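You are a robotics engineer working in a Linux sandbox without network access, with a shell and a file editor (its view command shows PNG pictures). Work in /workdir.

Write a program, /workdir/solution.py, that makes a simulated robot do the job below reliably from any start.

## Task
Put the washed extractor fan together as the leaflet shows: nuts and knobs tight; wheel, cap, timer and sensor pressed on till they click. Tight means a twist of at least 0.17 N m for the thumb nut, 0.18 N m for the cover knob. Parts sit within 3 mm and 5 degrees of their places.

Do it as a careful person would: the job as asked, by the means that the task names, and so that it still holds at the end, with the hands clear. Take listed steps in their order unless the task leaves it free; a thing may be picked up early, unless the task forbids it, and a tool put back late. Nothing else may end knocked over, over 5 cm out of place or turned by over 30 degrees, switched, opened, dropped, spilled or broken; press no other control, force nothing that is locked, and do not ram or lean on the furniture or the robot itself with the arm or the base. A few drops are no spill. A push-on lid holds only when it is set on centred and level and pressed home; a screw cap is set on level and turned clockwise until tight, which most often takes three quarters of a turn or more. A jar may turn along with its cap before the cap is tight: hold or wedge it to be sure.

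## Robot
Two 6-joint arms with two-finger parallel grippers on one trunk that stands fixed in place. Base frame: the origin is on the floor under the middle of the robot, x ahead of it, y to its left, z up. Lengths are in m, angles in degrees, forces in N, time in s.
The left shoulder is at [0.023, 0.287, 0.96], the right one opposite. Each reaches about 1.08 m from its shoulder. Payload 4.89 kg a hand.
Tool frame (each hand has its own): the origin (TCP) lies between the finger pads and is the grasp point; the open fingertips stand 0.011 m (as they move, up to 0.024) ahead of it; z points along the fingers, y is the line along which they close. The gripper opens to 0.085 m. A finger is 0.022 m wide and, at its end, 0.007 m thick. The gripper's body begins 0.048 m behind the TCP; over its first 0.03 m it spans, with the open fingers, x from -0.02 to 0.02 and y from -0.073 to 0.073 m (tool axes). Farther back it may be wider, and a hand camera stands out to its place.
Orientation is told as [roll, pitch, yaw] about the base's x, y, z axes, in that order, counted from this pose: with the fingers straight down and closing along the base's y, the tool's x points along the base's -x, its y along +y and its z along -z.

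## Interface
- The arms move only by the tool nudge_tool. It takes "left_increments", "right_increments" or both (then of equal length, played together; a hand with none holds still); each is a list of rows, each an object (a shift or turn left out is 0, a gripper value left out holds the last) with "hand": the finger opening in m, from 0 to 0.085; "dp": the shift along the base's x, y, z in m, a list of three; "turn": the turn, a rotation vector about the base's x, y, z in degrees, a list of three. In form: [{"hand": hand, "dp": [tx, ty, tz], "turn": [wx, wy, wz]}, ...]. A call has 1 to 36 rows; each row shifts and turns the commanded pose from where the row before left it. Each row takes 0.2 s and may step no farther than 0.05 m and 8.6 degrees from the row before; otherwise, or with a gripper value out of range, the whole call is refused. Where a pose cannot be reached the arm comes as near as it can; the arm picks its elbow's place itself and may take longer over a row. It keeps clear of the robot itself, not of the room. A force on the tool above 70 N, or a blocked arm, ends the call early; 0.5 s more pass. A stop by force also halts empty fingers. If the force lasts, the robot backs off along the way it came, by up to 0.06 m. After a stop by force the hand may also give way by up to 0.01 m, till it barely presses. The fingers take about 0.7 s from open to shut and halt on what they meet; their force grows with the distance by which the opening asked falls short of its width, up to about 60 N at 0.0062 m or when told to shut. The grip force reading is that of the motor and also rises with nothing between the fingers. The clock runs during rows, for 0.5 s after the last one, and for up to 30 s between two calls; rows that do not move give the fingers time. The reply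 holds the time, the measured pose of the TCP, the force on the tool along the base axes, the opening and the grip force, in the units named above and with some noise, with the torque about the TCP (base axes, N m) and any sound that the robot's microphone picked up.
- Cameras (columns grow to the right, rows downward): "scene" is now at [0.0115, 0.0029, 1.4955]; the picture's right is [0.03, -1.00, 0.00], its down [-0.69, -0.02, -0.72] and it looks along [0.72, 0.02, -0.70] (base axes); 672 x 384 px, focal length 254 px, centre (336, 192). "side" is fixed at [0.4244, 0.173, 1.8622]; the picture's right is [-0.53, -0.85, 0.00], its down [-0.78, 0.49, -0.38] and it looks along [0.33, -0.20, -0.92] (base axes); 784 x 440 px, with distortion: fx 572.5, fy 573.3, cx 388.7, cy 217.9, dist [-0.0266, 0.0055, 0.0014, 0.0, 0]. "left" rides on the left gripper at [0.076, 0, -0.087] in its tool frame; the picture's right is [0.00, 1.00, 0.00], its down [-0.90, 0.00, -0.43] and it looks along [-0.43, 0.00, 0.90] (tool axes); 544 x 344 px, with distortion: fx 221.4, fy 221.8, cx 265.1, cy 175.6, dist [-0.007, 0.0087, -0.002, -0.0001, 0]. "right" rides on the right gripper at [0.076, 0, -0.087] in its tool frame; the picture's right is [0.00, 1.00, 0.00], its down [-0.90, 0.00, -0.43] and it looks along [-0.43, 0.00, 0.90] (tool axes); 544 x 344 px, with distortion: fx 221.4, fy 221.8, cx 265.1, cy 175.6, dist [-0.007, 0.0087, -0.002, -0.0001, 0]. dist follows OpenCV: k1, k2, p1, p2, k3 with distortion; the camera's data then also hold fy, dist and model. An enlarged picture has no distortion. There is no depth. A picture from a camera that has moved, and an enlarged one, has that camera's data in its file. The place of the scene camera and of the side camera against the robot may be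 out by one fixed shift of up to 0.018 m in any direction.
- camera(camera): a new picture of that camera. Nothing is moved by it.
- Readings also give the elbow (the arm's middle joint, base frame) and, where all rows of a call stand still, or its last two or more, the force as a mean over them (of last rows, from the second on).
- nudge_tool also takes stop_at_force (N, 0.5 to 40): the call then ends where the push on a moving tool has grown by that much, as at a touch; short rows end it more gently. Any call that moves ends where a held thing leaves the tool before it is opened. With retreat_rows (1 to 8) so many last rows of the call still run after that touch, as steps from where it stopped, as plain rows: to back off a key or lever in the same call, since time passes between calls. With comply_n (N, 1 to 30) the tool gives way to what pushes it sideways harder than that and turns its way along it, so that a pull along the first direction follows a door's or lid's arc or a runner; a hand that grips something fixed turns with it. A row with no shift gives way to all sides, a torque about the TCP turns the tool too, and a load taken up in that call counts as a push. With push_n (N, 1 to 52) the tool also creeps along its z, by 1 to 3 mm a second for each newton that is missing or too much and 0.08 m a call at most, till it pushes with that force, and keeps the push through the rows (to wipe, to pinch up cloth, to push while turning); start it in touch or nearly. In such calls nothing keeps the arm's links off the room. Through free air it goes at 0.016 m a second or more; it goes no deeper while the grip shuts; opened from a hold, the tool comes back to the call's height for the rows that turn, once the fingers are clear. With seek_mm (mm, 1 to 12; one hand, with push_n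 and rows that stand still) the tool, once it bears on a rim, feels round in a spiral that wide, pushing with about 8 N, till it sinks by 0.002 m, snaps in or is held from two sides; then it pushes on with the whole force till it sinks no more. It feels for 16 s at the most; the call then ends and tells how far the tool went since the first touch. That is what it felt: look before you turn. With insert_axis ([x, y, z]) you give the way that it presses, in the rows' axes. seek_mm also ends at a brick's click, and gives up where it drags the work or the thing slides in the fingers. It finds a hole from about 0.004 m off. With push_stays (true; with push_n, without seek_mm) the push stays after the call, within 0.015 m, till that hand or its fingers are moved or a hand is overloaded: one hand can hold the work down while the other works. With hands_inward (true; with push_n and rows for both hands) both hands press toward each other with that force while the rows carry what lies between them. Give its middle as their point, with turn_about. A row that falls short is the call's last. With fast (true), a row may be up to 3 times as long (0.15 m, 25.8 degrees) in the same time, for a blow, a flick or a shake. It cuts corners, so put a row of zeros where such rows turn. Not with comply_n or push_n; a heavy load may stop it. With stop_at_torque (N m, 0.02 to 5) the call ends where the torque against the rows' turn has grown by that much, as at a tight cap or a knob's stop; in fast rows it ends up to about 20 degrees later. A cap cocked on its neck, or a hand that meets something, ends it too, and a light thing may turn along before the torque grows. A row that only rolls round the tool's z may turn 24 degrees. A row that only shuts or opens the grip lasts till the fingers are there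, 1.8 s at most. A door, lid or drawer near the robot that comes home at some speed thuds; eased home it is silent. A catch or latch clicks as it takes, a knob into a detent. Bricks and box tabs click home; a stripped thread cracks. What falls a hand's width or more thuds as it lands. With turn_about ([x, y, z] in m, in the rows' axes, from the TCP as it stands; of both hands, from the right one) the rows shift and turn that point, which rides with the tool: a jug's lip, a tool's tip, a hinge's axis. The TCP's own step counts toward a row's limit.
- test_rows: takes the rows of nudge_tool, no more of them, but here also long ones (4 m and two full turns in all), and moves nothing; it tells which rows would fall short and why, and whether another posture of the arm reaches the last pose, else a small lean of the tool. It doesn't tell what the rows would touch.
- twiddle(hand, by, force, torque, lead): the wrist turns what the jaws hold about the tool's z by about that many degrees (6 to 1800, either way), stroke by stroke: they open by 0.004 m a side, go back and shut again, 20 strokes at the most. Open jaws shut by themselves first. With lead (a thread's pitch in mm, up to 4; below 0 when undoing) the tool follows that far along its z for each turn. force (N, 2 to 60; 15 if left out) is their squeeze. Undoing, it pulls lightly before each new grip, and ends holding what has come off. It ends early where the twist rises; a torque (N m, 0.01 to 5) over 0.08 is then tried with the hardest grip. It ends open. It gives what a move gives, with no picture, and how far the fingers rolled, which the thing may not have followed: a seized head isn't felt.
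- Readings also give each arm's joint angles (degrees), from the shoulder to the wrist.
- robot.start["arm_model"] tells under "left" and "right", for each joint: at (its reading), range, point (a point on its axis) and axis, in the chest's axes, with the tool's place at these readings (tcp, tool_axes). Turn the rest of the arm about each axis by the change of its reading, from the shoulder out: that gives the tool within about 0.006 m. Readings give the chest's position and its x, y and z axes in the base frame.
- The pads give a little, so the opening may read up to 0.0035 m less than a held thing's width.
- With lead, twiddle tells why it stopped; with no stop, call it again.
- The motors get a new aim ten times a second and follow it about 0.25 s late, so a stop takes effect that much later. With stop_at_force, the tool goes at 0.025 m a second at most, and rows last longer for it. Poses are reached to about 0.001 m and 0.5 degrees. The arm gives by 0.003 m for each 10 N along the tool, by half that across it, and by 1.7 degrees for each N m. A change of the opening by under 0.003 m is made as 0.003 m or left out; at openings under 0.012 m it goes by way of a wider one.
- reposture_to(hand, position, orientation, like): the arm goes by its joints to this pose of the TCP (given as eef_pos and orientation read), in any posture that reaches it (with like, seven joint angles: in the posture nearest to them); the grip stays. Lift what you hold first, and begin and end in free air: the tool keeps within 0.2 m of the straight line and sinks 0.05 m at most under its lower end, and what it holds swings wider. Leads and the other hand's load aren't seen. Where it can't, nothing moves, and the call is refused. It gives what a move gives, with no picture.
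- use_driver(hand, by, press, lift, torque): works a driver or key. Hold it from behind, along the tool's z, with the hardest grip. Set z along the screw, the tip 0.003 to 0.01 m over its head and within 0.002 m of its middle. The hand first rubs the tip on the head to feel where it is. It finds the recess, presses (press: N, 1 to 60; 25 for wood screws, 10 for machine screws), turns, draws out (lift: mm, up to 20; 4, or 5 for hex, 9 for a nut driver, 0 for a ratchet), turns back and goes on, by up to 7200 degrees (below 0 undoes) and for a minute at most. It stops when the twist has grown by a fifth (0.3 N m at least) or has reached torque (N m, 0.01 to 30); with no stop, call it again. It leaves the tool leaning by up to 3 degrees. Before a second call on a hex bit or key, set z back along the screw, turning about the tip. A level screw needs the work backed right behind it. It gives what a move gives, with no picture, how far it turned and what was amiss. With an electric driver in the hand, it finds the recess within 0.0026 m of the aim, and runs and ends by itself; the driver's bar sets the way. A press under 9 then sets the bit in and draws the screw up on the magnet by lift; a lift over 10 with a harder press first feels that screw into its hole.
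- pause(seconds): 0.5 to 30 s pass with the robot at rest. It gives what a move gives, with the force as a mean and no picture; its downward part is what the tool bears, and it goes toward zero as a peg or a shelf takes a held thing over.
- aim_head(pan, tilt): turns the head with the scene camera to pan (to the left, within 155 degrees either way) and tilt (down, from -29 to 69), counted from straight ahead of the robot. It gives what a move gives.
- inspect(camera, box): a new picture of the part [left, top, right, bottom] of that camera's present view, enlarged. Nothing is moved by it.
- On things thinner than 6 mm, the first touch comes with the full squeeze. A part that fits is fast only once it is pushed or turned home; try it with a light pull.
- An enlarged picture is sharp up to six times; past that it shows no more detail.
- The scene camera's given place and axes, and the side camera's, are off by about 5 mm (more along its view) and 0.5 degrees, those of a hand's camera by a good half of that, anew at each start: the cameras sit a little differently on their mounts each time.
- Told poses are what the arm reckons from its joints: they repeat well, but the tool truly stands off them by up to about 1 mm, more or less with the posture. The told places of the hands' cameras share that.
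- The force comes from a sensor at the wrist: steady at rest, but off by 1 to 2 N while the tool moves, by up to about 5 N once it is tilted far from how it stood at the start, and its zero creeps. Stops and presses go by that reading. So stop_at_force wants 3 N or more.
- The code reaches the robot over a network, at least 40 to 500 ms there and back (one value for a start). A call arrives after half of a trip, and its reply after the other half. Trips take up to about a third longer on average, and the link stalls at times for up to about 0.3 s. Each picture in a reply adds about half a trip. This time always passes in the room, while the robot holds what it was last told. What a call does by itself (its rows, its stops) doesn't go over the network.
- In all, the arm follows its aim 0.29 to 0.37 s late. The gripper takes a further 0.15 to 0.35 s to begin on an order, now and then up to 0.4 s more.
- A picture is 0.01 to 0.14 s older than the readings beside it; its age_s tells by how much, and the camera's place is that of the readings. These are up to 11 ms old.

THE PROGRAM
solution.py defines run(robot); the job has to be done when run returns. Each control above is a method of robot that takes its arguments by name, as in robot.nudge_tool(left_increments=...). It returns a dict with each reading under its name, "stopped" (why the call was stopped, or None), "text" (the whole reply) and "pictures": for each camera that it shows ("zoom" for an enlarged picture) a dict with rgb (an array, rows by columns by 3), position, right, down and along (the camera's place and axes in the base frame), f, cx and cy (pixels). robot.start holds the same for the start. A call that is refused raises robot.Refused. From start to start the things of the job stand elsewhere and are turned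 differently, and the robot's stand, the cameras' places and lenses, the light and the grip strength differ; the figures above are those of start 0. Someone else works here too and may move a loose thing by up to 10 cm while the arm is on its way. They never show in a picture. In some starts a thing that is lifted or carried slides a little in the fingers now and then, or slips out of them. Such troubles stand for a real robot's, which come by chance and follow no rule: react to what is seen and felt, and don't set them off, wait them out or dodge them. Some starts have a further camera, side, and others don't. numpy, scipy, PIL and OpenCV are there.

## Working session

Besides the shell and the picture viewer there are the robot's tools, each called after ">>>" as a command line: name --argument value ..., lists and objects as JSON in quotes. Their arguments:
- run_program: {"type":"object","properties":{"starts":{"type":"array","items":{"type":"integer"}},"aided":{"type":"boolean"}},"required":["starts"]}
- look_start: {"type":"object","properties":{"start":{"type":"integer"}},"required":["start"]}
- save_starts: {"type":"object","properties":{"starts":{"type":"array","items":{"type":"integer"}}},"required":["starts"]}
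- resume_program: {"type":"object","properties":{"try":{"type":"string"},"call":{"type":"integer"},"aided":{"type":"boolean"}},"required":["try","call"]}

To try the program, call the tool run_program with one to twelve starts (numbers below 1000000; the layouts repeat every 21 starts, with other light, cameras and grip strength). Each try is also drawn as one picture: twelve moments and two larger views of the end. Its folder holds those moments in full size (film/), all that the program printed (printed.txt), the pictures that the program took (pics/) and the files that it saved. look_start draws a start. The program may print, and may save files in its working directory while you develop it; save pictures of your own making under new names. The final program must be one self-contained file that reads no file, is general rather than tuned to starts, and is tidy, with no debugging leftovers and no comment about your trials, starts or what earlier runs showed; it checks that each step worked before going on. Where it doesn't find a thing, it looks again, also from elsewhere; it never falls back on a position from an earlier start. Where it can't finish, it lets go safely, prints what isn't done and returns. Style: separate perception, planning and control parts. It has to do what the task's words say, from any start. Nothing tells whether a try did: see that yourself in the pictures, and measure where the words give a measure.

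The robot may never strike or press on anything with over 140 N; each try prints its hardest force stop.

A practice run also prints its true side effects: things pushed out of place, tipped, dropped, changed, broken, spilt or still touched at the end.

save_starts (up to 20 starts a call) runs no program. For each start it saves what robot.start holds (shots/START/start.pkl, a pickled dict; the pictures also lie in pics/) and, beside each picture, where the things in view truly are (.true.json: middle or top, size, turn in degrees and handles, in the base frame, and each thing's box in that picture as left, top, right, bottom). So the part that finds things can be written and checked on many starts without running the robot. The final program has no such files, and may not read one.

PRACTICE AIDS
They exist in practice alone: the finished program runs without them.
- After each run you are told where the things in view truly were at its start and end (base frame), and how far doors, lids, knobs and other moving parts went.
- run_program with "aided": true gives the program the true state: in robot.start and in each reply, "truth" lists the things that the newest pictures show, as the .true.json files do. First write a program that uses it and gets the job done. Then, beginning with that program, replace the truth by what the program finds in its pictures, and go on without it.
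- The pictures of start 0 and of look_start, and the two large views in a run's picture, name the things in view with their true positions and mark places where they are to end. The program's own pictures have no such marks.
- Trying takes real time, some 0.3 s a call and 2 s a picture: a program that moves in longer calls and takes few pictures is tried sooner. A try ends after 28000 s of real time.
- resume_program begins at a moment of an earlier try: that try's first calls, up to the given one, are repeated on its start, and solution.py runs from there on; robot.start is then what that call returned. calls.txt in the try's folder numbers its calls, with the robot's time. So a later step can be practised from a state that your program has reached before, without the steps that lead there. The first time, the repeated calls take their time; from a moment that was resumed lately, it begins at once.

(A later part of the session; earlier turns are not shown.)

>>> run_program --starts '[0,1,2,3,4,5]' --aided true

```text
start 0: the program ran to its end; ended at 647 s after 213 calls; force stops 0; side effects: none; picture: runs/018_start0/film.png
truly, at the start (base frame, m): fan motor middle [0.851, -0.19, 0.784], turned -162.0 degrees; filter cassette middle [0.786, -0.395, 0.765], turned -123.0 degrees; fan cover middle [0.875, 0.325, 0.798], turned 43.0 degrees; thumb nut middle [0.777, -0.188, 0.746], turned 57.0 degrees; thumb nut middle [0.909, -0.283, 0.746], turned -103.0 degrees; blower wheel middle [0.651, -0.225, 0.756], turned 5.0 degrees; shaft cap middle [0.809, -0.313, 0.746], turned -147.0 degrees; timer module middle [0.662, -0.13, 0.753], turned 66.0 degrees; humidity sensor middle [0.669, -0.359, 0.749], turned 5.0 degrees; cover knob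 middle [0.688, 0.341, 0.75], turned -52.0 degrees; cover knob middle [0.703, 0.245, 0.75], turned 160.0 degrees
truly, at the end (base frame, m): fan motor middle [0.816, 0.016, 0.808], turned -90.0 degrees; filter cassette middle [0.786, -0.395, 0.765], turned -123.0 degrees; fan cover middle [0.875, 0.325, 0.798], turned 43.0 degrees; thumb nut middle [0.857, 0.016, 0.803], turned 39.0 degrees; thumb nut middle [0.773, 0.016, 0.803], turned -87.0 degrees; blower wheel middle [0.651, -0.225, 0.756], turned 5.0 degrees; shaft cap middle [0.809, -0.313, 0.746], turned -147.0 degrees; timer module middle [0.662, -0.13, 0.753], turned 66.0 degrees; humidity sensor middle [0.669, -0.359, 0.749], turned 5.0 degrees; cover knob middle [0.688, 0.341, 0.75], turned -52.0 degrees; cover knob middle [0.703, 0.245, 0.75], turned 160.0 degrees; leaflet middle [1.097, -0.123, 0.873], turned -85.0 degrees
Setback: the right arm fell short (stopped in row 7 (right hand): the held thing left the tool; the commanded pose is now the measured one)
Setback: the right arm fell short (stopped in row 7 (right hand): the held thing left the tool; the commanded pose is now the measured one)
Setback: the thumb nut does not stand straight in its seat
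Setback: the thumb nut does not stand straight in its seat
Setback: the thumb nut does not stand straight in its seat
Setback: the thumb nut does not stand straight in its seat
Setback: the thumb nut does not stand straight in its seat
Setback: the thumb nut does not stand straight in its seat
Setback: the thumb nut does not stand straight in its seat
Traceback (most recent call last):
  File "solution.py", line 1917, in run
    _run(Recorder(robot))
    ~~~~^^^^^^^^^^^^^^^^^
  File "solution.py", line 1899, in run
    fit_part(hands, seat)
    ~~~~~~~~^^^^^^^^^^^^^
  File "solution.py", line 1887, in fit_part
    raise Setback(f"the {seat.kind.name} could not be fitted")
<run_path>.Setback: the thumb nut could not be fitted

real 525 cpu 30

start 1: the program ran to its end; ended at 239 s after 85 calls; force stops 0; side effects: none; picture: runs/018_start1/film.png
truly, at the start (base frame, m): fan motor middle [0.948, 0.047, 0.784], turned -117.0 degrees; filter cassette middle [0.683, -0.37, 0.765], turned 132.0 degrees; fan cover middle [0.847, 0.339, 0.798], turned -25.0 degrees; thumb nut middle [0.668, 0.207, 0.746], turned 142.0 degrees; thumb nut middle [0.87, -0.114, 0.746], turned -167.0 degrees; blower wheel middle [0.81, -0.319, 0.756], turned -163.0 degrees; shaft cap middle [0.858, -0.16, 0.746], turned -10.0 degrees; timer module middle [0.727, -0.133, 0.753], turned 127.0 degrees; humidity sensor middle [0.668, 0.092, 0.749], turned -133.0 degrees; cover knob middle [0.637, 0.295, 0.75], turned 157.0 degrees; cover knob middle [0.673, 0.399, 0.75], turned -2.0 degrees
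truly, at the end (base frame, m): fan motor middle [0.948, 0.047, 0.784], turned -117.0 degrees; filter cassette middle [0.683, -0.37, 0.765], turned 132.0 degrees; fan cover middle [0.847, 0.339, 0.798], turned -25.0 degrees; thumb nut middle [0.668, 0.207, 0.746], turned 142.0 degrees; thumb nut middle [0.87, -0.114, 0.746], turned -167.0 degrees; blower wheel middle [0.81, -0.319, 0.756], turned -163.0 degrees; shaft cap middle [0.858, -0.16, 0.746], turned -10.0 degrees; timer module middle [0.727, -0.133, 0.753], turned 127.0 degrees; humidity sensor middle [0.668, 0.092, 0.749], turned -133.0 degrees; cover knob middle [0.637, 0.295, 0.75], turned 157.0 degrees; cover knob middle [0.673, 0.399, 0.75], turned -2.0 degrees
Traceback (most recent call last):
  File "solution.py", line 1917, in run
    _run(Recorder(robot))
    ~~~~^^^^^^^^^^^^^^^^^
  File "solution.py", line 1895, in run
    hands.search(world.things)
    ~~~~~~~~~~~~^^^^^^^^^^^^^^
  File "solution.py", line 1580, in search
    raise Setback(f"the {thing.kind.name} is nowhere to be seen")
<run_path>.Setback: the leaflet is nowhere to be seen

real 212 cpu 28

start 2: the program ran to its end; ended at 833 s after 259 calls; force stops 0; side effects: fan wheel is still touched; picture: runs/018_start2/film.png
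truly, at the start (base frame, m): fan motor middle [0.769, -0.154, 0.784], turned -31.0 degrees; filter cassette middle [0.679, -0.157, 0.765], turned -148.0 degrees; fan cover middle [0.843, 0.292, 0.798], turned -171.0 degrees; thumb nut middle [0.623, -0.209, 0.746], turned 51.0 degrees; thumb nut middle [0.855, -0.15, 0.746], turned 41.0 degrees; blower wheel middle [0.899, -0.285, 0.756], turned -18.0 degrees; shaft cap middle [0.658, -0.1, 0.746], turned -152.0 degrees; timer module middle [0.634, 0.031, 0.753], turned 165.0 degrees; humidity sensor middle [0.642, -0.38, 0.749], turned -166.0 degrees; cover knob middle [0.635, 0.218, 0.75], turned -166.0 degrees; cover knob middle [0.642, 0.315, 0.75], turned -82.0 degrees
truly, at the end (base frame, m): fan motor middle [0.765, 0.067, 0.808], turned -90.0 degrees; filter cassette middle [0.679, -0.157, 0.765], turned -148.0 degrees; fan cover middle [0.843, 0.292, 0.798], turned -171.0 degrees; thumb nut middle [0.807, 0.066, 0.803], turned 47.0 degrees; thumb nut middle [0.723, 0.066, 0.803], turned 37.0 degrees; blower wheel middle [0.765, 0.067, 0.829], turned 13.0 degrees; shaft cap middle [0.658, -0.1, 0.746], turned -152.0 degrees; timer module middle [0.634, 0.031, 0.753], turned 165.0 degrees; humidity sensor middle [0.642, -0.38, 0.749], turned -166.0 degrees; cover knob middle [0.635, 0.218, 0.75], turned -166.0 degrees; cover knob middle [0.642, 0.315, 0.75], turned -82.0 degrees; leaflet middle [1.119, -0.021, 0.873], turned -79.0 degrees
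Setback: the thumb nut is not where it was
Setback: the right arm fell short (out of reach)
Setback: the wheel does not click
Setback: the right arm fell short (out of reach)
Setback: the right arm fell short (out of reach)
Setback: the wheel does not click
Setback: the right arm fell short (out of reach)
Setback: the right arm fell short (out of reach)
Setback: the wheel does not click
Traceback (most recent call last):
  File "solution.py", line 1917, in run
    _run(Recorder(robot))
    ~~~~^^^^^^^^^^^^^^^^^
  File "solution.py", line 1899, in run
    fit_part(hands, seat)
    ~~~~~~~~^^^^^^^^^^^^^
  File "solution.py", line 1887, in fit_part
    raise Setback(f"the {seat.kind.name} could not be fitted")
<run_path>.Setback: the wheel could not be fitted

real 675 cpu 29

start 3: the program ran to its end; ended at 390 s after 127 calls; force stops 0; side effects: none; picture: runs/018_start3/film.png
truly, at the start (base frame, m): fan motor middle [0.939, -0.2, 0.784], turned 68.0 degrees; filter cassette middle [0.745, -0.253, 0.765], turned -126.0 degrees; fan cover middle [0.779, 0.287, 0.798], turned 134.0 degrees; thumb nut middle [0.93, -0.395, 0.746], turned -75.0 degrees; thumb nut middle [0.629, -0.279, 0.746], turned -5.0 degrees; blower wheel middle [0.931, -0.052, 0.756], turned 155.0 degrees; shaft cap middle [0.652, -0.497, 0.746], turned 90.0 degrees; timer module middle [0.74, -0.326, 0.753], turned 161.0 degrees; humidity sensor middle [0.658, -0.084, 0.749], turned 0.0 degrees; cover knob middle [0.624, -0.035, 0.75], turned 137.0 degrees; cover knob middle [0.603, 0.306, 0.75], turned -24.0 degrees
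truly, at the end (base frame, m): fan motor middle [0.765, -0.034, 0.808], turned 90.0 degrees; filter cassette middle [0.745, -0.253, 0.765], turned -126.0 degrees; fan cover middle [0.779, 0.287, 0.798], turned 134.0 degrees; thumb nut middle [0.93, -0.395, 0.746], turned -75.0 degrees; thumb nut middle [0.807, -0.034, 0.803], turned 5.0 degrees; blower wheel middle [0.931, -0.052, 0.756], turned 155.0 degrees; shaft cap middle [0.652, -0.497, 0.746], turned 90.0 degrees; timer module middle [0.74, -0.326, 0.753], turned 161.0 degrees; humidity sensor middle [0.658, -0.084, 0.749], turned 0.0 degrees; cover knob middle [0.624, -0.035, 0.75], turned 137.0 degrees; cover knob middle [0.603, 0.306, 0.75], turned -24.0 degrees; leaflet middle [1.129, -0.128, 0.873], turned -92.0 degrees
Setback: the right arm fell short (stopped in row 12 (right hand): the held thing left the tool; the commanded pose is now the measured one)
Setback: the thumb nut does not stand straight in its seat
Setback: the thumb nut does not stand straight in its seat
Setback: the thumb nut does not stand straight in its seat
Setback: the thumb nut does not stand straight in its seat
Setback: the thumb nut does not stand straight in its seat
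Setback: the thumb nut does not stand straight in its seat
Setback: the thumb nut does not stand straight in its seat
Traceback (most recent call last):
  File "solution.py", line 1917, in run
    _run(Recorder(robot))
    ~~~~^^^^^^^^^^^^^^^^^
  File "solution.py", line 1899, in run
    fit_part(hands, seat)
    ~~~~~~~~^^^^^^^^^^^^^
  File "solution.py", line 1887, in fit_part
    raise Setback(f"the {seat.kind.name} could not be fitted")
<run_path>.Setback: the thumb nut could not be fitted

real 325 cpu 27

start 4: the program ran to its end; ended at 199 s after 75 calls; force stops 0; side effects: none; picture: runs/018_start4/film.png
truly, at the start (base frame, m): fan motor middle [0.735, -0.402, 0.784], turned 133.0 degrees; filter cassette middle [0.827, -0.109, 0.765], turned -42.0 degrees; fan cover middle [0.909, 0.293, 0.798], turned 167.0 degrees; thumb nut middle [0.894, -0.33, 0.746], turned -148.0 degrees; thumb nut middle [0.718, -0.287, 0.746], turned 129.0 degrees; blower wheel middle [0.924, -0.215, 0.756], turned 143.0 degrees; shaft cap middle [0.739, -0.103, 0.746], turned 120.0 degrees; timer module middle [0.676, 0.063, 0.753], turned 50.0 degrees; humidity sensor middle [1.012, -0.064, 0.749], turned -67.0 degrees; cover knob middle [0.695, 0.297, 0.75], turned 101.0 degrees; cover knob middle [0.689, 0.236, 0.75], turned -39.0 degrees
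truly, at the end (base frame, m): fan motor middle [0.815, 0.066, 0.808], turned 90.0 degrees; filter cassette middle [0.827, -0.109, 0.765], turned -42.0 degrees; fan cover middle [0.909, 0.293, 0.798], turned 167.0 degrees; thumb nut middle [0.894, -0.33, 0.746], turned -148.0 degrees; thumb nut middle [0.746, -0.264, 0.746], turned 128.0 degrees; blower wheel middle [0.924, -0.215, 0.756], turned 143.0 degrees; shaft cap middle [0.739, -0.103, 0.746], turned 120.0 degrees; timer module middle [0.676, 0.063, 0.753], turned 50.0 degrees; humidity sensor middle [1.012, -0.064, 0.749], turned -67.0 degrees; cover knob middle [0.695, 0.297, 0.75], turned 101.0 degrees; cover knob middle [0.689, 0.236, 0.75], turned -39.0 degrees
Setback: the right arm fell short (stopped in row 6 (right hand): the held thing left the tool; the commanded pose is now the measured one)
Setback: no way was found to take the thumb nut to its place
Setback: no way was found to take the thumb nut to its place
Setback: no way was found to take the thumb nut to its place
Setback: no way was found to take the thumb nut to its place
Setback: no way was found to take the thumb nut to its place
Setback: no way was found to take the thumb nut to its place
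Setback: no way was found to take the thumb nut to its place
Traceback (most recent call last):
  File "solution.py", line 1917, in run
    _run(Recorder(robot))
    ~~~~^^^^^^^^^^^^^^^^^
  File "solution.py", line 1899, in run
    fit_part(hands, seat)
    ~~~~~~~~^^^^^^^^^^^^^
  File "solution.py", line 1887, in fit_part
    raise Setback(f"the {seat.kind.name} could not be fitted")
<run_path>.Setback: the thumb nut could not be fitted

real 178 cpu 40

start 5: the program ran to its end; ended at 790 s after 254 calls; force stops 0; side effects: fan wheel is still touched; picture: runs/018_start5/film.png
truly, at the start (base frame, m): fan motor middle [0.895, -0.27, 0.784], turned 20.0 degrees; filter cassette middle [0.812, -0.408, 0.765], turned 11.0 degrees; fan cover middle [0.844, 0.222, 0.798], turned -4.0 degrees; thumb nut middle [0.701, -0.011, 0.746], turned -59.0 degrees; thumb nut middle [0.674, -0.331, 0.746], turned 120.0 degrees; blower wheel middle [0.848, -0.516, 0.756], turned -167.0 degrees; shaft cap middle [0.873, -0.362, 0.746], turned 26.0 degrees; timer module middle [0.811, -0.214, 0.753], turned 143.0 degrees; humidity sensor middle [0.966, -0.094, 0.749], turned -153.0 degrees; cover knob middle [0.682, 0.106, 0.75], turned -33.0 degrees; cover knob middle [0.668, 0.227, 0.75], turned 96.0 degrees
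truly, at the end (base frame, m): fan motor middle [0.815, -0.035, 0.808], turned 90.0 degrees; filter cassette middle [0.812, -0.408, 0.765], turned 11.0 degrees; fan cover middle [0.844, 0.222, 0.798], turned -4.0 degrees; thumb nut middle [0.857, -0.034, 0.803], turned -77.0 degrees; thumb nut middle [0.773, -0.034, 0.803], turned 113.0 degrees; blower wheel middle [0.815, -0.035, 0.829], turned -137.0 degrees; shaft cap middle [0.873, -0.362, 0.746], turned 26.0 degrees; timer module middle [0.811, -0.214, 0.753], turned 143.0 degrees; humidity sensor middle [0.966, -0.094, 0.749], turned -153.0 degrees; cover knob middle [0.682, 0.106, 0.75], turned -33.0 degrees; cover knob middle [0.668, 0.227, 0.75], turned 96.0 degrees; leaflet middle [1.156, -0.129, 0.873], turned -104.0 degrees
Setback: the right arm fell short (out of reach)
Setback: the wheel does not click
Setback: the right arm fell short (out of reach)
Setback: the right arm fell short (out of reach)
Setback: the wheel does not click
Setback: the right arm fell short (out of reach)
Setback: the right arm fell short (out of reach)
Setback: the wheel does not click
Traceback (most recent call last):
  File "solution.py", line 1917, in run
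    _run(Recorder(robot))
    ~~~~^^^^^^^^^^^^^^^^^
  File "solution.py", line 1899, in run
    fit_part(hands, seat)
    ~~~~~~~~^^^^^^^^^^^^^
  File "solution.py", line 1887, in fit_part
    raise Setback(f"the {seat.kind.name} could not be fitted")
<run_path>.Setback: the wheel could not be fitted

real 676 cpu 29
```

```bash
cd /workdir/dev; ls; ls ../runs | tail -20; wc -l src/*; cat ../runs/018_start2/trace.txt | head -150
```

```text
build.py
cal0.pkl
dv.py
e1.py
e10.py
e11.py
e12.py
e2.py
e3.py
e4.py
e5.py
e6.py
e7.py
e8.py
e9.py
m_all.py
m_ortho.py
m_parts.py
m_plate.py
m_plate2.py
meas.py
mont.py
src
sub.py
t_plan.py
t_survey.py
xlib.py
014_start10
014_start11
014_start12
014_start2
014_start3
014_start4
014_start5
014_start6
014_start7
014_start8
014_start9
015_start3
016_start0
017_start0
018_start0
018_start1
018_start2
018_start3
018_start4
018_start5
   25 src/00_head.py
    9 src/01_trace.py
   12 src/02_debug.py
   87 src/10_geometry.py
  167 src/20_shapes.py
  107 src/22_models.py
  132 src/24_kinds.py
  148 src/30_edges.py
  149 src/35_finding.py
   31 src/38_eye.py
  215 src/40_world.py
   67 src/50_reach.py
  100 src/52_relief.py
  189 src/55_plans.py
   85 src/60_arm.py
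  105 src/65_hands.py
  185 src/70_skills.py
   87 src/80_job.py
   21 src/99_debug.py
 1921 total
  [11] found base plate [0.7659 0.0498 0.8085] 0.45
  [11] found cover [0.8432 0.2918 0.7983] 0.60
  [11] found leaflet [ 1.1203 -0.0196  0.8725] 0.52
  [11] found wheel [ 0.8982 -0.2822  0.756 ] 0.63
  [11] found timer [0.6316 0.0328 0.753 ] 0.73
  [11] found cap [ 0.6533 -0.099   0.746 ] 0.46
  [11] found sensor [ 0.8466 -0.1469  0.757 ] 0.40
  [11] found thumb nut [ 0.6192 -0.2086  0.7465] 0.50
  [11] found thumb nut [ 0.6451 -0.3784  0.7465] 0.26
  [11] found filter [ 0.6805 -0.1586  0.765 ] 0.58
  [11] found motor [ 0.7665 -0.1546  0.784 ] 0.52
  [11] found knob [0.643  0.3148 0.75  ] 0.47
  [11] found knob [0.6367 0.2173 0.75  ] 0.46
  [15] calibrate [-0.53  1.26  5.78  0.    0.02 -0.01 -0.47  0.32 -0.47] support 0.78
    [17] right 108.80 12 {'stop_at_force': 4} [0.7054 0.1155 0.7877] [ 0.2  0.  30.6] F [-0.2 -0.6  0.9] T 0.01 gap 0.00 stopped in row 9: 
  [17] calibrate [-0.44  0.05  0.22  0.03  0.13 -0.2  -0.02 -0.    0.24] support 0.74
  [17] mount [-0.97  1.31  5.99] [ 0.0299  0.1426 -0.2162] bias [0.021  0.0014 0.3   ] plate [0.7654 0.0501 0.764 ] 0.05
  [21] calibrate [ 1.13 -1.29  0.74 -0.06 -0.03 -0.05  0.12  0.46  0.19] support 0.79
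    [23] left 155.80 12 {'stop_at_force': 4} [0.7052 0.1153 0.788 ] [ -0.1   0.1 -14.4] F [0.2 0.  0.5] T 0.01 gap 0.00 stopped in row 8: 
  [23] calibrate [ 0.51 -0.08 -0.07 -0.02 -0.12  0.14  0.   -0.03 -0.17] support 0.76
  [23] mount [ 1.63 -1.38  0.67] [-0.0839 -0.148   0.0839] bias [-0.1281 -0.4265  0.    ] plate [0.7654 0.0501 0.764 ] 0.07
[23] plan motor right cost 0.53 grasp [ 0.    0.    0.   43.26] to [0.7654 0.0661 0.764 ] [  0.     0.     0.   -14.93] True
    [24] confirm wheel score 0.94 shown 1.00 support 0.73 share 0.85 moved [ 1.72 -2.02]
    [24] confirm timer score 0.82 shown 1.00 support 0.67 share 0.95 moved [ 2.4  -3.02]
    [24] confirm cap score 0.70 shown 1.00 support 0.76 share 0.80 moved [ 5.11 -0.65]
    [24] confirm sensor score 0.68 shown 0.90 support 0.49 share 0.52 moved [ 0.93 -8.24]
    [24] confirm filter score 0.93 shown 1.00 support 0.69 share 0.54 moved [0.1  1.97]
    [24] confirm motor score 0.91 shown 0.99 support 0.68 share 0.67 moved [3.44 1.28]
  [24] not found sensor  0.00
  [25] measure motor support 0.73 share 0.67 moved [-0.29 -0.2 ] turn -0.22
[25] plan motor right cost 0.53 grasp [ 0.    0.    0.   43.88] to [0.7654 0.0661 0.764 ] [  0.     0.     0.   -14.93] True
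  [26] measure motor support 0.71 share 0.64 moved [-0.19 -0.11] turn -0.06
    [26] right 183.30 17 {'stop_at_force': 5} [ 0.7698 -0.1538  0.7995] [-0.4  0.1 43.6] F [-0.1 -0.2  0.7] T 0.02 gap 25.90
  [27] held motor [-0.16 -0.06 -0.01 -0.1   0.22 -0.04] support 0.65 share 0.44 | free [-0.03 -0.02 -0.65 -0.17  0.23  0.07] 0.68
  [27] align [ 0.01 -0.22] support 0.71 evidence 139.69 bias [0.021  0.0014 0.3   ]
    [27] right 203.20 13 {'stop_at_force': 6} [0.7655 0.0664 0.8232] [ -0.2   0.  -15.1] F [-0.2 -0.4 -2.2] T 0.00 gap 15.70 stopped in row 13: 
[27] inserted to -0.28 off [-0.12  0.18]
  [28] align [ 0.21 -0.08] support 0.69 evidence 155.06 bias [0.0099 0.2252 0.3   ]
  [28] seated motor [ 0.37 -0.02 -0.01  0.39  0.13 -0.3 ] support 0.70 share 0.62
[28] DONE motor -0.01 209.10
[28] plan thumb nut left cost 0.50 grasp [  0.     0.     0.   -29.91] to [0.8074 0.0662 0.7965] [  0.     0.     0.   -14.93] True
    [29] confirm cap score 0.79 shown 1.00 support 0.72 share 0.80 moved [ 0.09 -0.58]
    [29] confirm thumb nut score 0.86 shown 1.00 support 0.55 share 0.59 moved [ 5.66 -0.35]
    [29] confirm thumb nut score 0.65 shown 0.97 support 0.54 share 0.20 moved [5.73 0.72]
    [29] confirm filter score 0.92 shown 0.84 support 0.62 share 0.68 moved [-0.99 -0.18]
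  [29] not found sensor  0.00
  [30] measure thumb nut support 0.92 share 0.59 moved [-1.5  -0.03] turn 4.76
[30] plan thumb nut left cost 0.50 grasp [  0.     0.     0.   -25.06] to [0.8074 0.0662 0.7965] [  0.     0.     0.   -14.93] True
  [31] measure thumb nut support 0.92 share 0.59 moved [-0.04 -0.08] turn 0.41
    [31] left 232.50 6 {'stop_at_force': 5} [ 0.6227 -0.2087  0.7678] [  0.    0.1 -25. ] F [ 0.6  0.3 -0.1] T 0.01 gap 34.00
  [32] held thumb nut [-0.32  0.25  0.03 -0.    0.15 -0.02] support 0.87 share 0.47 | free [-0.88  0.36  0.21  0.    2.94 -0.05] 0.91
  [32] align [0.47 0.23] support 0.64 evidence 39.89 bias [-0.1281 -0.4265  0.    ]
    [32] left 247.40 12 {'stop_at_force': 6} [0.8059 0.0659 0.8315] [ -0.3  -0.3 -14.7] F [ 0.1 -0.6  0.3] T -0.01 gap 24.00 stopped in row 8: 
[32] inserted to 6.67 off [-0.51 -0.38]
  [33] align [-0.44  0.37] support 0.71 evidence 69.05 bias [-0.5986 -0.6592  0.    ]
  [33] seated thumb nut [ 0.01 -0.22 -1.24  0.25 -0.11  0.76] support 0.90 share 0.61
    [33] left 259.00 6 {'stop_at_force': 5} [0.8075 0.0658 0.8263] [ 0.2  0.  45.7] F [ 0.7  0.1 -0.2] T 0.02 gap 32.10
[33] screw thumb nut height 5.43 yaw 45.83 to -46.00
    [33] left 268.40 32 {'stop_at_torque': 0.12} [0.8077 0.0658 0.8261] [ 0.1 -0.1 45.8] F [ 0.6 -0.3 -0.1] T -0.01 gap 32.40
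    [33] left 278.90 32 {'stop_at_torque': 0.12} [0.8075 0.0659 0.8267] [-0.2  0.2 45.8] F [ 0.8  0.  -0.5] T 0.00 gap 32.40
    [33] left 288.50 32 {'stop_at_torque': 0.12} [0.8076 0.0658 0.8258] [-0.1  0.1 45.8] F [ 0.9 -0.1 -0.3] T 0.01 gap 32.40
    [33] left 297.90 32 {'stop_at_torque': 0.12} [0.8077 0.0658 0.8262] [ 0.  -0.1 46. ] F [ 0.8 -0.2 -0.2] T 0.02 gap 31.60
    [33] left 307.40 32 {'stop_at_torque': 0.12} [0.8077 0.0657 0.8264] [-0.2 -0.1 45.9] F [ 1.   0.1 -0.8] T -0.01 gap 31.60
    [33] left 317.00 32 {'stop_at_torque': 0.12} [0.8076 0.0659 0.8261] [-0.1  0.  45.9] F [ 1.1  0.  -0.2] T 0.00 gap 31.60
    [33] left 326.80 32 {'stop_at_torque': 0.12} [0.8076 0.0656 0.8262] [ 0.   0.1 46. ] F [ 1.  -0.4 -0.9] T 0.00 gap 31.60
    [33] left 336.40 32 {'stop_at_torque': 0.12} [0.8077 0.0657 0.826 ] [ 0.1  0.  45.9] F [-0.1  0.  -0.2] T 0.00 gap 31.60
    [33] left 345.90 32 {'stop_at_torque': 0.12} [0.8077 0.0659 0.8258] [-0.1  0.  45.9] F [ 0.8 -0.6 -0.7] T 0.00 gap 31.60
    [33] left 355.70 32 {'stop_at_torque': 0.12} [0.8076 0.0658 0.826 ] [-0.1  0.  45.9] F [ 1.  -0.5 -0.6] T 0.01 gap 31.60
    [33] left 365.80 32 {'stop_at_torque': 0.12} [0.8075 0.0654 0.8264] [ 0.  -0.1 46.1] F [ 1.1 -0.2 -0.9] T -0.01 gap 31.60
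    [33] left 374.00 32 {'stop_at_torque': 0.12} [0.8073 0.0654 0.8263] [ -0.3  -0.2 -40.6] F [ 1.3 -0.2 -0.5] T -0.01 gap 31.60 stopped in row 25: the torque grew by the amount asked
  [34] align [-0.15 -0.18] support 0.70 evidence 66.21 bias [-0.1613 -1.0262  0.    ]
  [34] seated thumb nut [-0.1  -0.04 -4.43  0.31 -0.24 -1.53] support 0.55 share 0.60
    [34] left 391.80 6 {'stop_at_force': 5} [0.808  0.0669 0.8264] [-0.1  0.4 24.1] F [ 0.9 -0.1 -0.6] T 0.02 gap 31.60
[34] screw thumb nut height 1.00 yaw 24.31 to -46.00
[34] twist 0.44
  [35] align [-0.3  -0.08] support 0.60 evidence 39.72 bias [-0.0155 -0.8486  0.    ]
  [35] seated thumb nut [-0.02 -0.2   0.43  0.32  0.   -1.63] support 0.91 share 0.60
[35] DONE thumb nut 0.43 410.10
[35] plan thumb nut right cost 0.50 grasp [0.   0.   0.   0.14] to [0.7234 0.0661 0.7965] [ 0.    0.    0.   30.07] True
    [36] confirm thumb nut score 0.64 shown 1.00 support 0.40 share 0.59 moved [-2.02  1.36]
    [36] confirm filter score 0.91 shown 0.92 support 0.76 share 0.65 moved [0.11 0.17]
  [36] found sensor [ 0.6424 -0.3793  0.749 ] 0.57
  [36] not found thumb nut  0.00
Setback: the thumb nut is not where it was
    [37] confirm sensor score 0.85 shown 1.00 support 0.68 share 0.66 moved [-0.33  0.4 ]
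    [37] confirm filter score 0.92 shown 1.00 support 0.60 share 0.74 moved [1.   1.31]
  [37] found thumb nut [ 0.8543 -0.1498  0.7465] 0.41
[37] plan thumb nut right cost 0.50 grasp [ 0.    0.    0.   -0.24] to [0.7234 0.0661 0.7965] [ 0.    0.    0.   30.07] True
    [38] confirm wheel score 0.93 shown 1.00 support 0.75 share 0.85 moved [-0.69  0.23]
    [38] confirm thumb nut score 0.87 shown 1.00 support 0.62 share 0.58 moved [ 0.26 -0.12]
  [39] measure thumb nut support 0.90 share 0.60 moved [1.02 0.29] turn -5.12
[39] plan thumb nut right cost 0.50 grasp [ 0.    0.    0.   -5.15] to [0.7234 0.0661 0.7965] [ 0.    0.    0.   30.07] True
  [40] measure thumb nut support 0.91 share 0.58 moved [ 0.17 -0.33] turn 0.62
    [40] right 448.70 6 {'stop_at_force': 5} [ 0.8559 -0.1499  0.7672] [-0.2  0.1 -4.5] F [0.3 0.4 0.6] T 0.00 gap 34.00
  [41] held thumb nut [ 0.02 -0.09  0.03  0.   -0.11 -0.  ] support 0.86 share 0.46 | free [-0.63 -0.09  0.39 -0.01  2.62 -0.01] 0.91
  [41] align [0.33 0.15] support 0.65 evidence 48.88 bias [-0.2028  0.3073  0.3   ]
    [41] right 466.70 12 {'stop_at_force': 6} [0.7231 0.0664 0.8303] [ 0.2 -0.2 30.1] F [ 0.  -0.3  1.1] T 0.01 gap 24.00 stopped in row 10: 
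[41] inserted to 6.27 off [-0.38  0.24]
  [42] align [0.83 0.21] support 0.67 evidence 65.73 bias [ 0.2869 -0.7675  0.    ]
  [42] seated thumb nut [-0.02 -0.15 -0.89  0.11 -0.38  0.07] support 0.94 share 0.59
    [42] left 491.30 6 {'stop_at_force': 5} [0.7235 0.0665 0.8259] [-0.2  0.  30.4] F [ 1.1  0.2 -0.4] T 0.00 gap 32.40
[42] screw thumb nut height 5.38 yaw 30.14 to -47.81
    [42] left 500.20 28 {'stop_at_torque': 0.12} [0.7237 0.0663 0.8254] [ 0.1  0.  30.1] F [ 0.8 -0.2 -0.2] T -0.01 gap 32.40
    [42] left 509.10 28 {'stop_at_torque': 0.12} [0.7237 0.0667 0.8256] [-0.2  0.1 30.2] F [ 1.   0.4 -1.3] T -0.02 gap 32.40
    [42] left 517.80 28 {'stop_at_torque': 0.12} [0.7232 0.0662 0.8256] [-0.2  0.1 30.1] F [ 1.5 -0.1 -0.9] T 0.00 gap 32.40
    [42] left 526.40 28 {'stop_at_torque': 0.12} [0.723  0.0668 0.8255] [-0.3  0.2 30.1] F [ 1.2  0.  -0.6] T -0.02 gap 32.40
    [42] left 535.80 28 {'stop_at_torque': 0.12} [0.7238 0.066  0.8262] [-0.1  0.1 30.3] F [ 0.8 -0.7 -0.9] T 0.01 gap 32.40
    [42] left 544.50 28 {'stop_at_torque': 0.12} [0.7233 0.0666 0.8262] [ 0.   0.  30.5] F [ 1.6 -0.1 -0.6] T -0.01 gap 31.60
    [42] left 553.40 28 {'stop_at_torque': 0.12} [0.7232 0.0665 0.8256] [-0.2 -0.1 30.1] F [ 1.1 -0.3 -0.7] T -0.01 gap 31.60
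    [42] left 562.80 28 {'stop_at_torque': 0.12} [0.7239 0.0667 0.8254] [ 0.1  0.  30.2] F [ 0.9 -0.3 -0.7] T -0.01 gap 31.60
    [42] left 572.30 28 {'stop_at_torque': 0.12} [0.7238 0.0666 0.8256] [-0.1  0.  30.1] F [ 1.3  0.4 -0.5] T -0.02 gap 31.60
    [42] left 582.50 28 {'stop_at_torque': 0.12} [0.7237 0.0664 0.8257] [-0.2 -0.1 30.2] F [ 1.3  0.3 -0.4] T 0.00 gap 31.60
    [42] left 591.70 28 {'stop_at_torque': 0.12} [0.7236 0.066  0.8255] [-0.2 -0.1 30.1] F [ 1.2  0.2 -0.9] T -0.01 gap 31.60
    [42] left 600.80 28 {'stop_at_torque': 0.12} [0.7233 0.0666 0.8256] [ 0.1  0.2 30.2] F [ 1.3  0.  -0.7] T -0.01 gap 31.60
    [42] left 609.60 28 {'stop_at_torque': 0.12} [0.7233 0.0668 0.8257] [-0.2  0.  30.2] F [ 1.1  0.1 -0.6] T -0.01 gap 31.60
    [42] left 618.50 28 {'stop_at_torque': 0.12} [0.7238 0.0664 0.8254] [-0.1  0.  30.2] F [ 0.7 -0.3 -0.5] T 0.00 gap 31.60
    [42] left 627.30 28 {'stop_at_torque': 0.12} [0.7235 0.0663 0.8256] [-0.2  0.2 30.1] F [ 1.5 -0.6 -0.4] T 0.00 gap 31.60
    [42] left 636.40 28 {'stop_at_torque': 0.12} [0.7233 0.0666 0.8254] [ 0.2  0.1 30.1] F [ 0.8 -0.5 -1.3] T 0.00 gap 31.60
    [42] left 645.60 28 {'stop_at_torque': 0.12} [0.723  0.0667 0.8258] [-0.1  0.  30.2] F [ 1.6 -0.5 -0.7] T 0.00 gap 31.60
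    [42] left 652.40 28 {'stop_at_torque': 0.12} [0.7235 0.0649 0.8254] [ -0.1  -0.2 -27.9] F [ 0.4 -0.2 -0.9] T -0.01 gap 31.60 stopped in row 22: the torque grew by the amount asked
  [43] align [-0.31 -0.02] support 0.68 evidence 70.63 bias [-0.5395 -0.9795  0.    ]
  [43] seated thumb nut [-0.09 -0.08 -6.11  0.28  0.08  1.01] support 0.80 share 0.58
    [43] left 665.50 6 {'stop_at_force': 5} [0.7226 0.0657 0.8259] [-0.2 -0.3 30.8] F [0.9 0.  0. ] T 0.01 gap 31.60
[43] screw thumb nut height -0.73 yaw 31.15 to -47.81
[43] twist 0.39
  [44] align [ 0.3  -0.19] support 0.72 evidence 68.55 bias [-0.2314 -0.9615  0.    ]
  [44] seated thumb nut [-0.27 -0.26 -0.31  0.28 -0.58  1.18] support 0.90 share 0.58
[44] DONE thumb nut -0.31 691.80
  [45] align [-0.58 -0.72] support 0.66 evidence 210.29 bias [-0.5319 -0.7758  0.    ]
  [45] measure motor support 0.68 share 0.52 moved [0.31 0.59] turn -0.18
[45] plan wheel right cost 0.82 grasp [0.   0.   0.   0.02] to [0.7657 0.0667 0.813 ] [ 0.    0.    0.   29.59] True
    [46] confirm wheel score 0.97 shown 1.00 support 0.77 share 0.80 moved [ 0.05 -0.34]
  [47] measure wheel support 0.82 share 0.80 moved [-0.46 -0.09] turn 0.09
[47] plan wheel right cost 0.82 grasp [0.   0.   0.   0.04] to [0.7657 0.0667 0.813 ] [ 0.    0.    0.   29.59] True
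  [48] measure wheel support 0.85 share 0.66 moved [-0.13  0.08] turn 0.04
    [48] right 723.40 8 {'stop_at_force': 5} [ 0.8983 -0.2833  0.7781] [ 0.2  0.  -0.2] F [-0.1 -0.3  0.8] T 0.00 gap 32.10
  [49] held wheel [-0.22 -0.15  0.12  0.04  0.53  0.  ] support 0.70 share 0.53 | free [-0.53 -0.09  1.01 -0.02  0.02  0.  ] 0.76
  [49] align [-0.57  0.18] support 0.68 evidence 110.38 bias [-0.5298  0.1537  0.3   ]
    [49] right 739.90 24 {'stop_at_force': 6} [0.765  0.0666 0.8523] [ 0.  -0.7 29.8] F [-0.3  0.   0.5] T 0.01 gap 21.30 stopped in row 24: 
[49] inserted to 0.99 off [0.13 0.12]
    [49] right 755.50 9 {'stop_at_force': 4} [0.7651 0.067  0.8705] [-0.1 -0.1 89.5] F [-0.5  0.   1.1] T 0.03 gap 13.20 stopped in row 7: 
    [49] right 757.00 3 {'push_n': 18} [0.7655 0.067  0.8703] [-0.2 -0.2 89.5] F [-2.7 -1.8 17.3] T 0.01 gap 13.50
    [49] right 758.60 3 {'push_n': 32} [0.7656 0.067  0.8702] [-0.2 -0.3 89.5] F [-4.8 -3.4 31.1] T 0.02 gap 13.50
    [49] right 761.50 3 {'push_n': 43} [0.7668 0.0665 0.8692] [-0.3 -0.3 89.5] F [-3.8 -4.1 39.3] T 0.02 gap 11.60 heard: snap
[49] pressed to 0.20 1
Setback: the right arm fell short (out of reach)
    [49] right 775.90 9 {'stop_at_force': 4} [0.7649 0.067  0.8692] [ 0.   0.1 89.8] F [-0.2 -0.9  1.1] T 0.02 gap 12.70 stopped in row 7: 
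    [49] right 777.60 3 {'push_n': 18} [0.765  0.0671 0.8691] [-0.2  0.  89.8] F [-3.2 -1.9 18. ] T 0.02 gap 13.20
    [49] right 779.10 3 {'push_n': 32} [0.7651 0.0671 0.869 ] [-0.2  0.  89.8] F [-5.6 -4.1 32.2] T 0.02 gap 13.50
    [49] right 780.80 3 {'push_n': 43} [0.7652 0.0671 0.869 ] [-0.2  0.  89.8] F [-7.5 -4.9 42.4] T 0.02 gap 14.00
```

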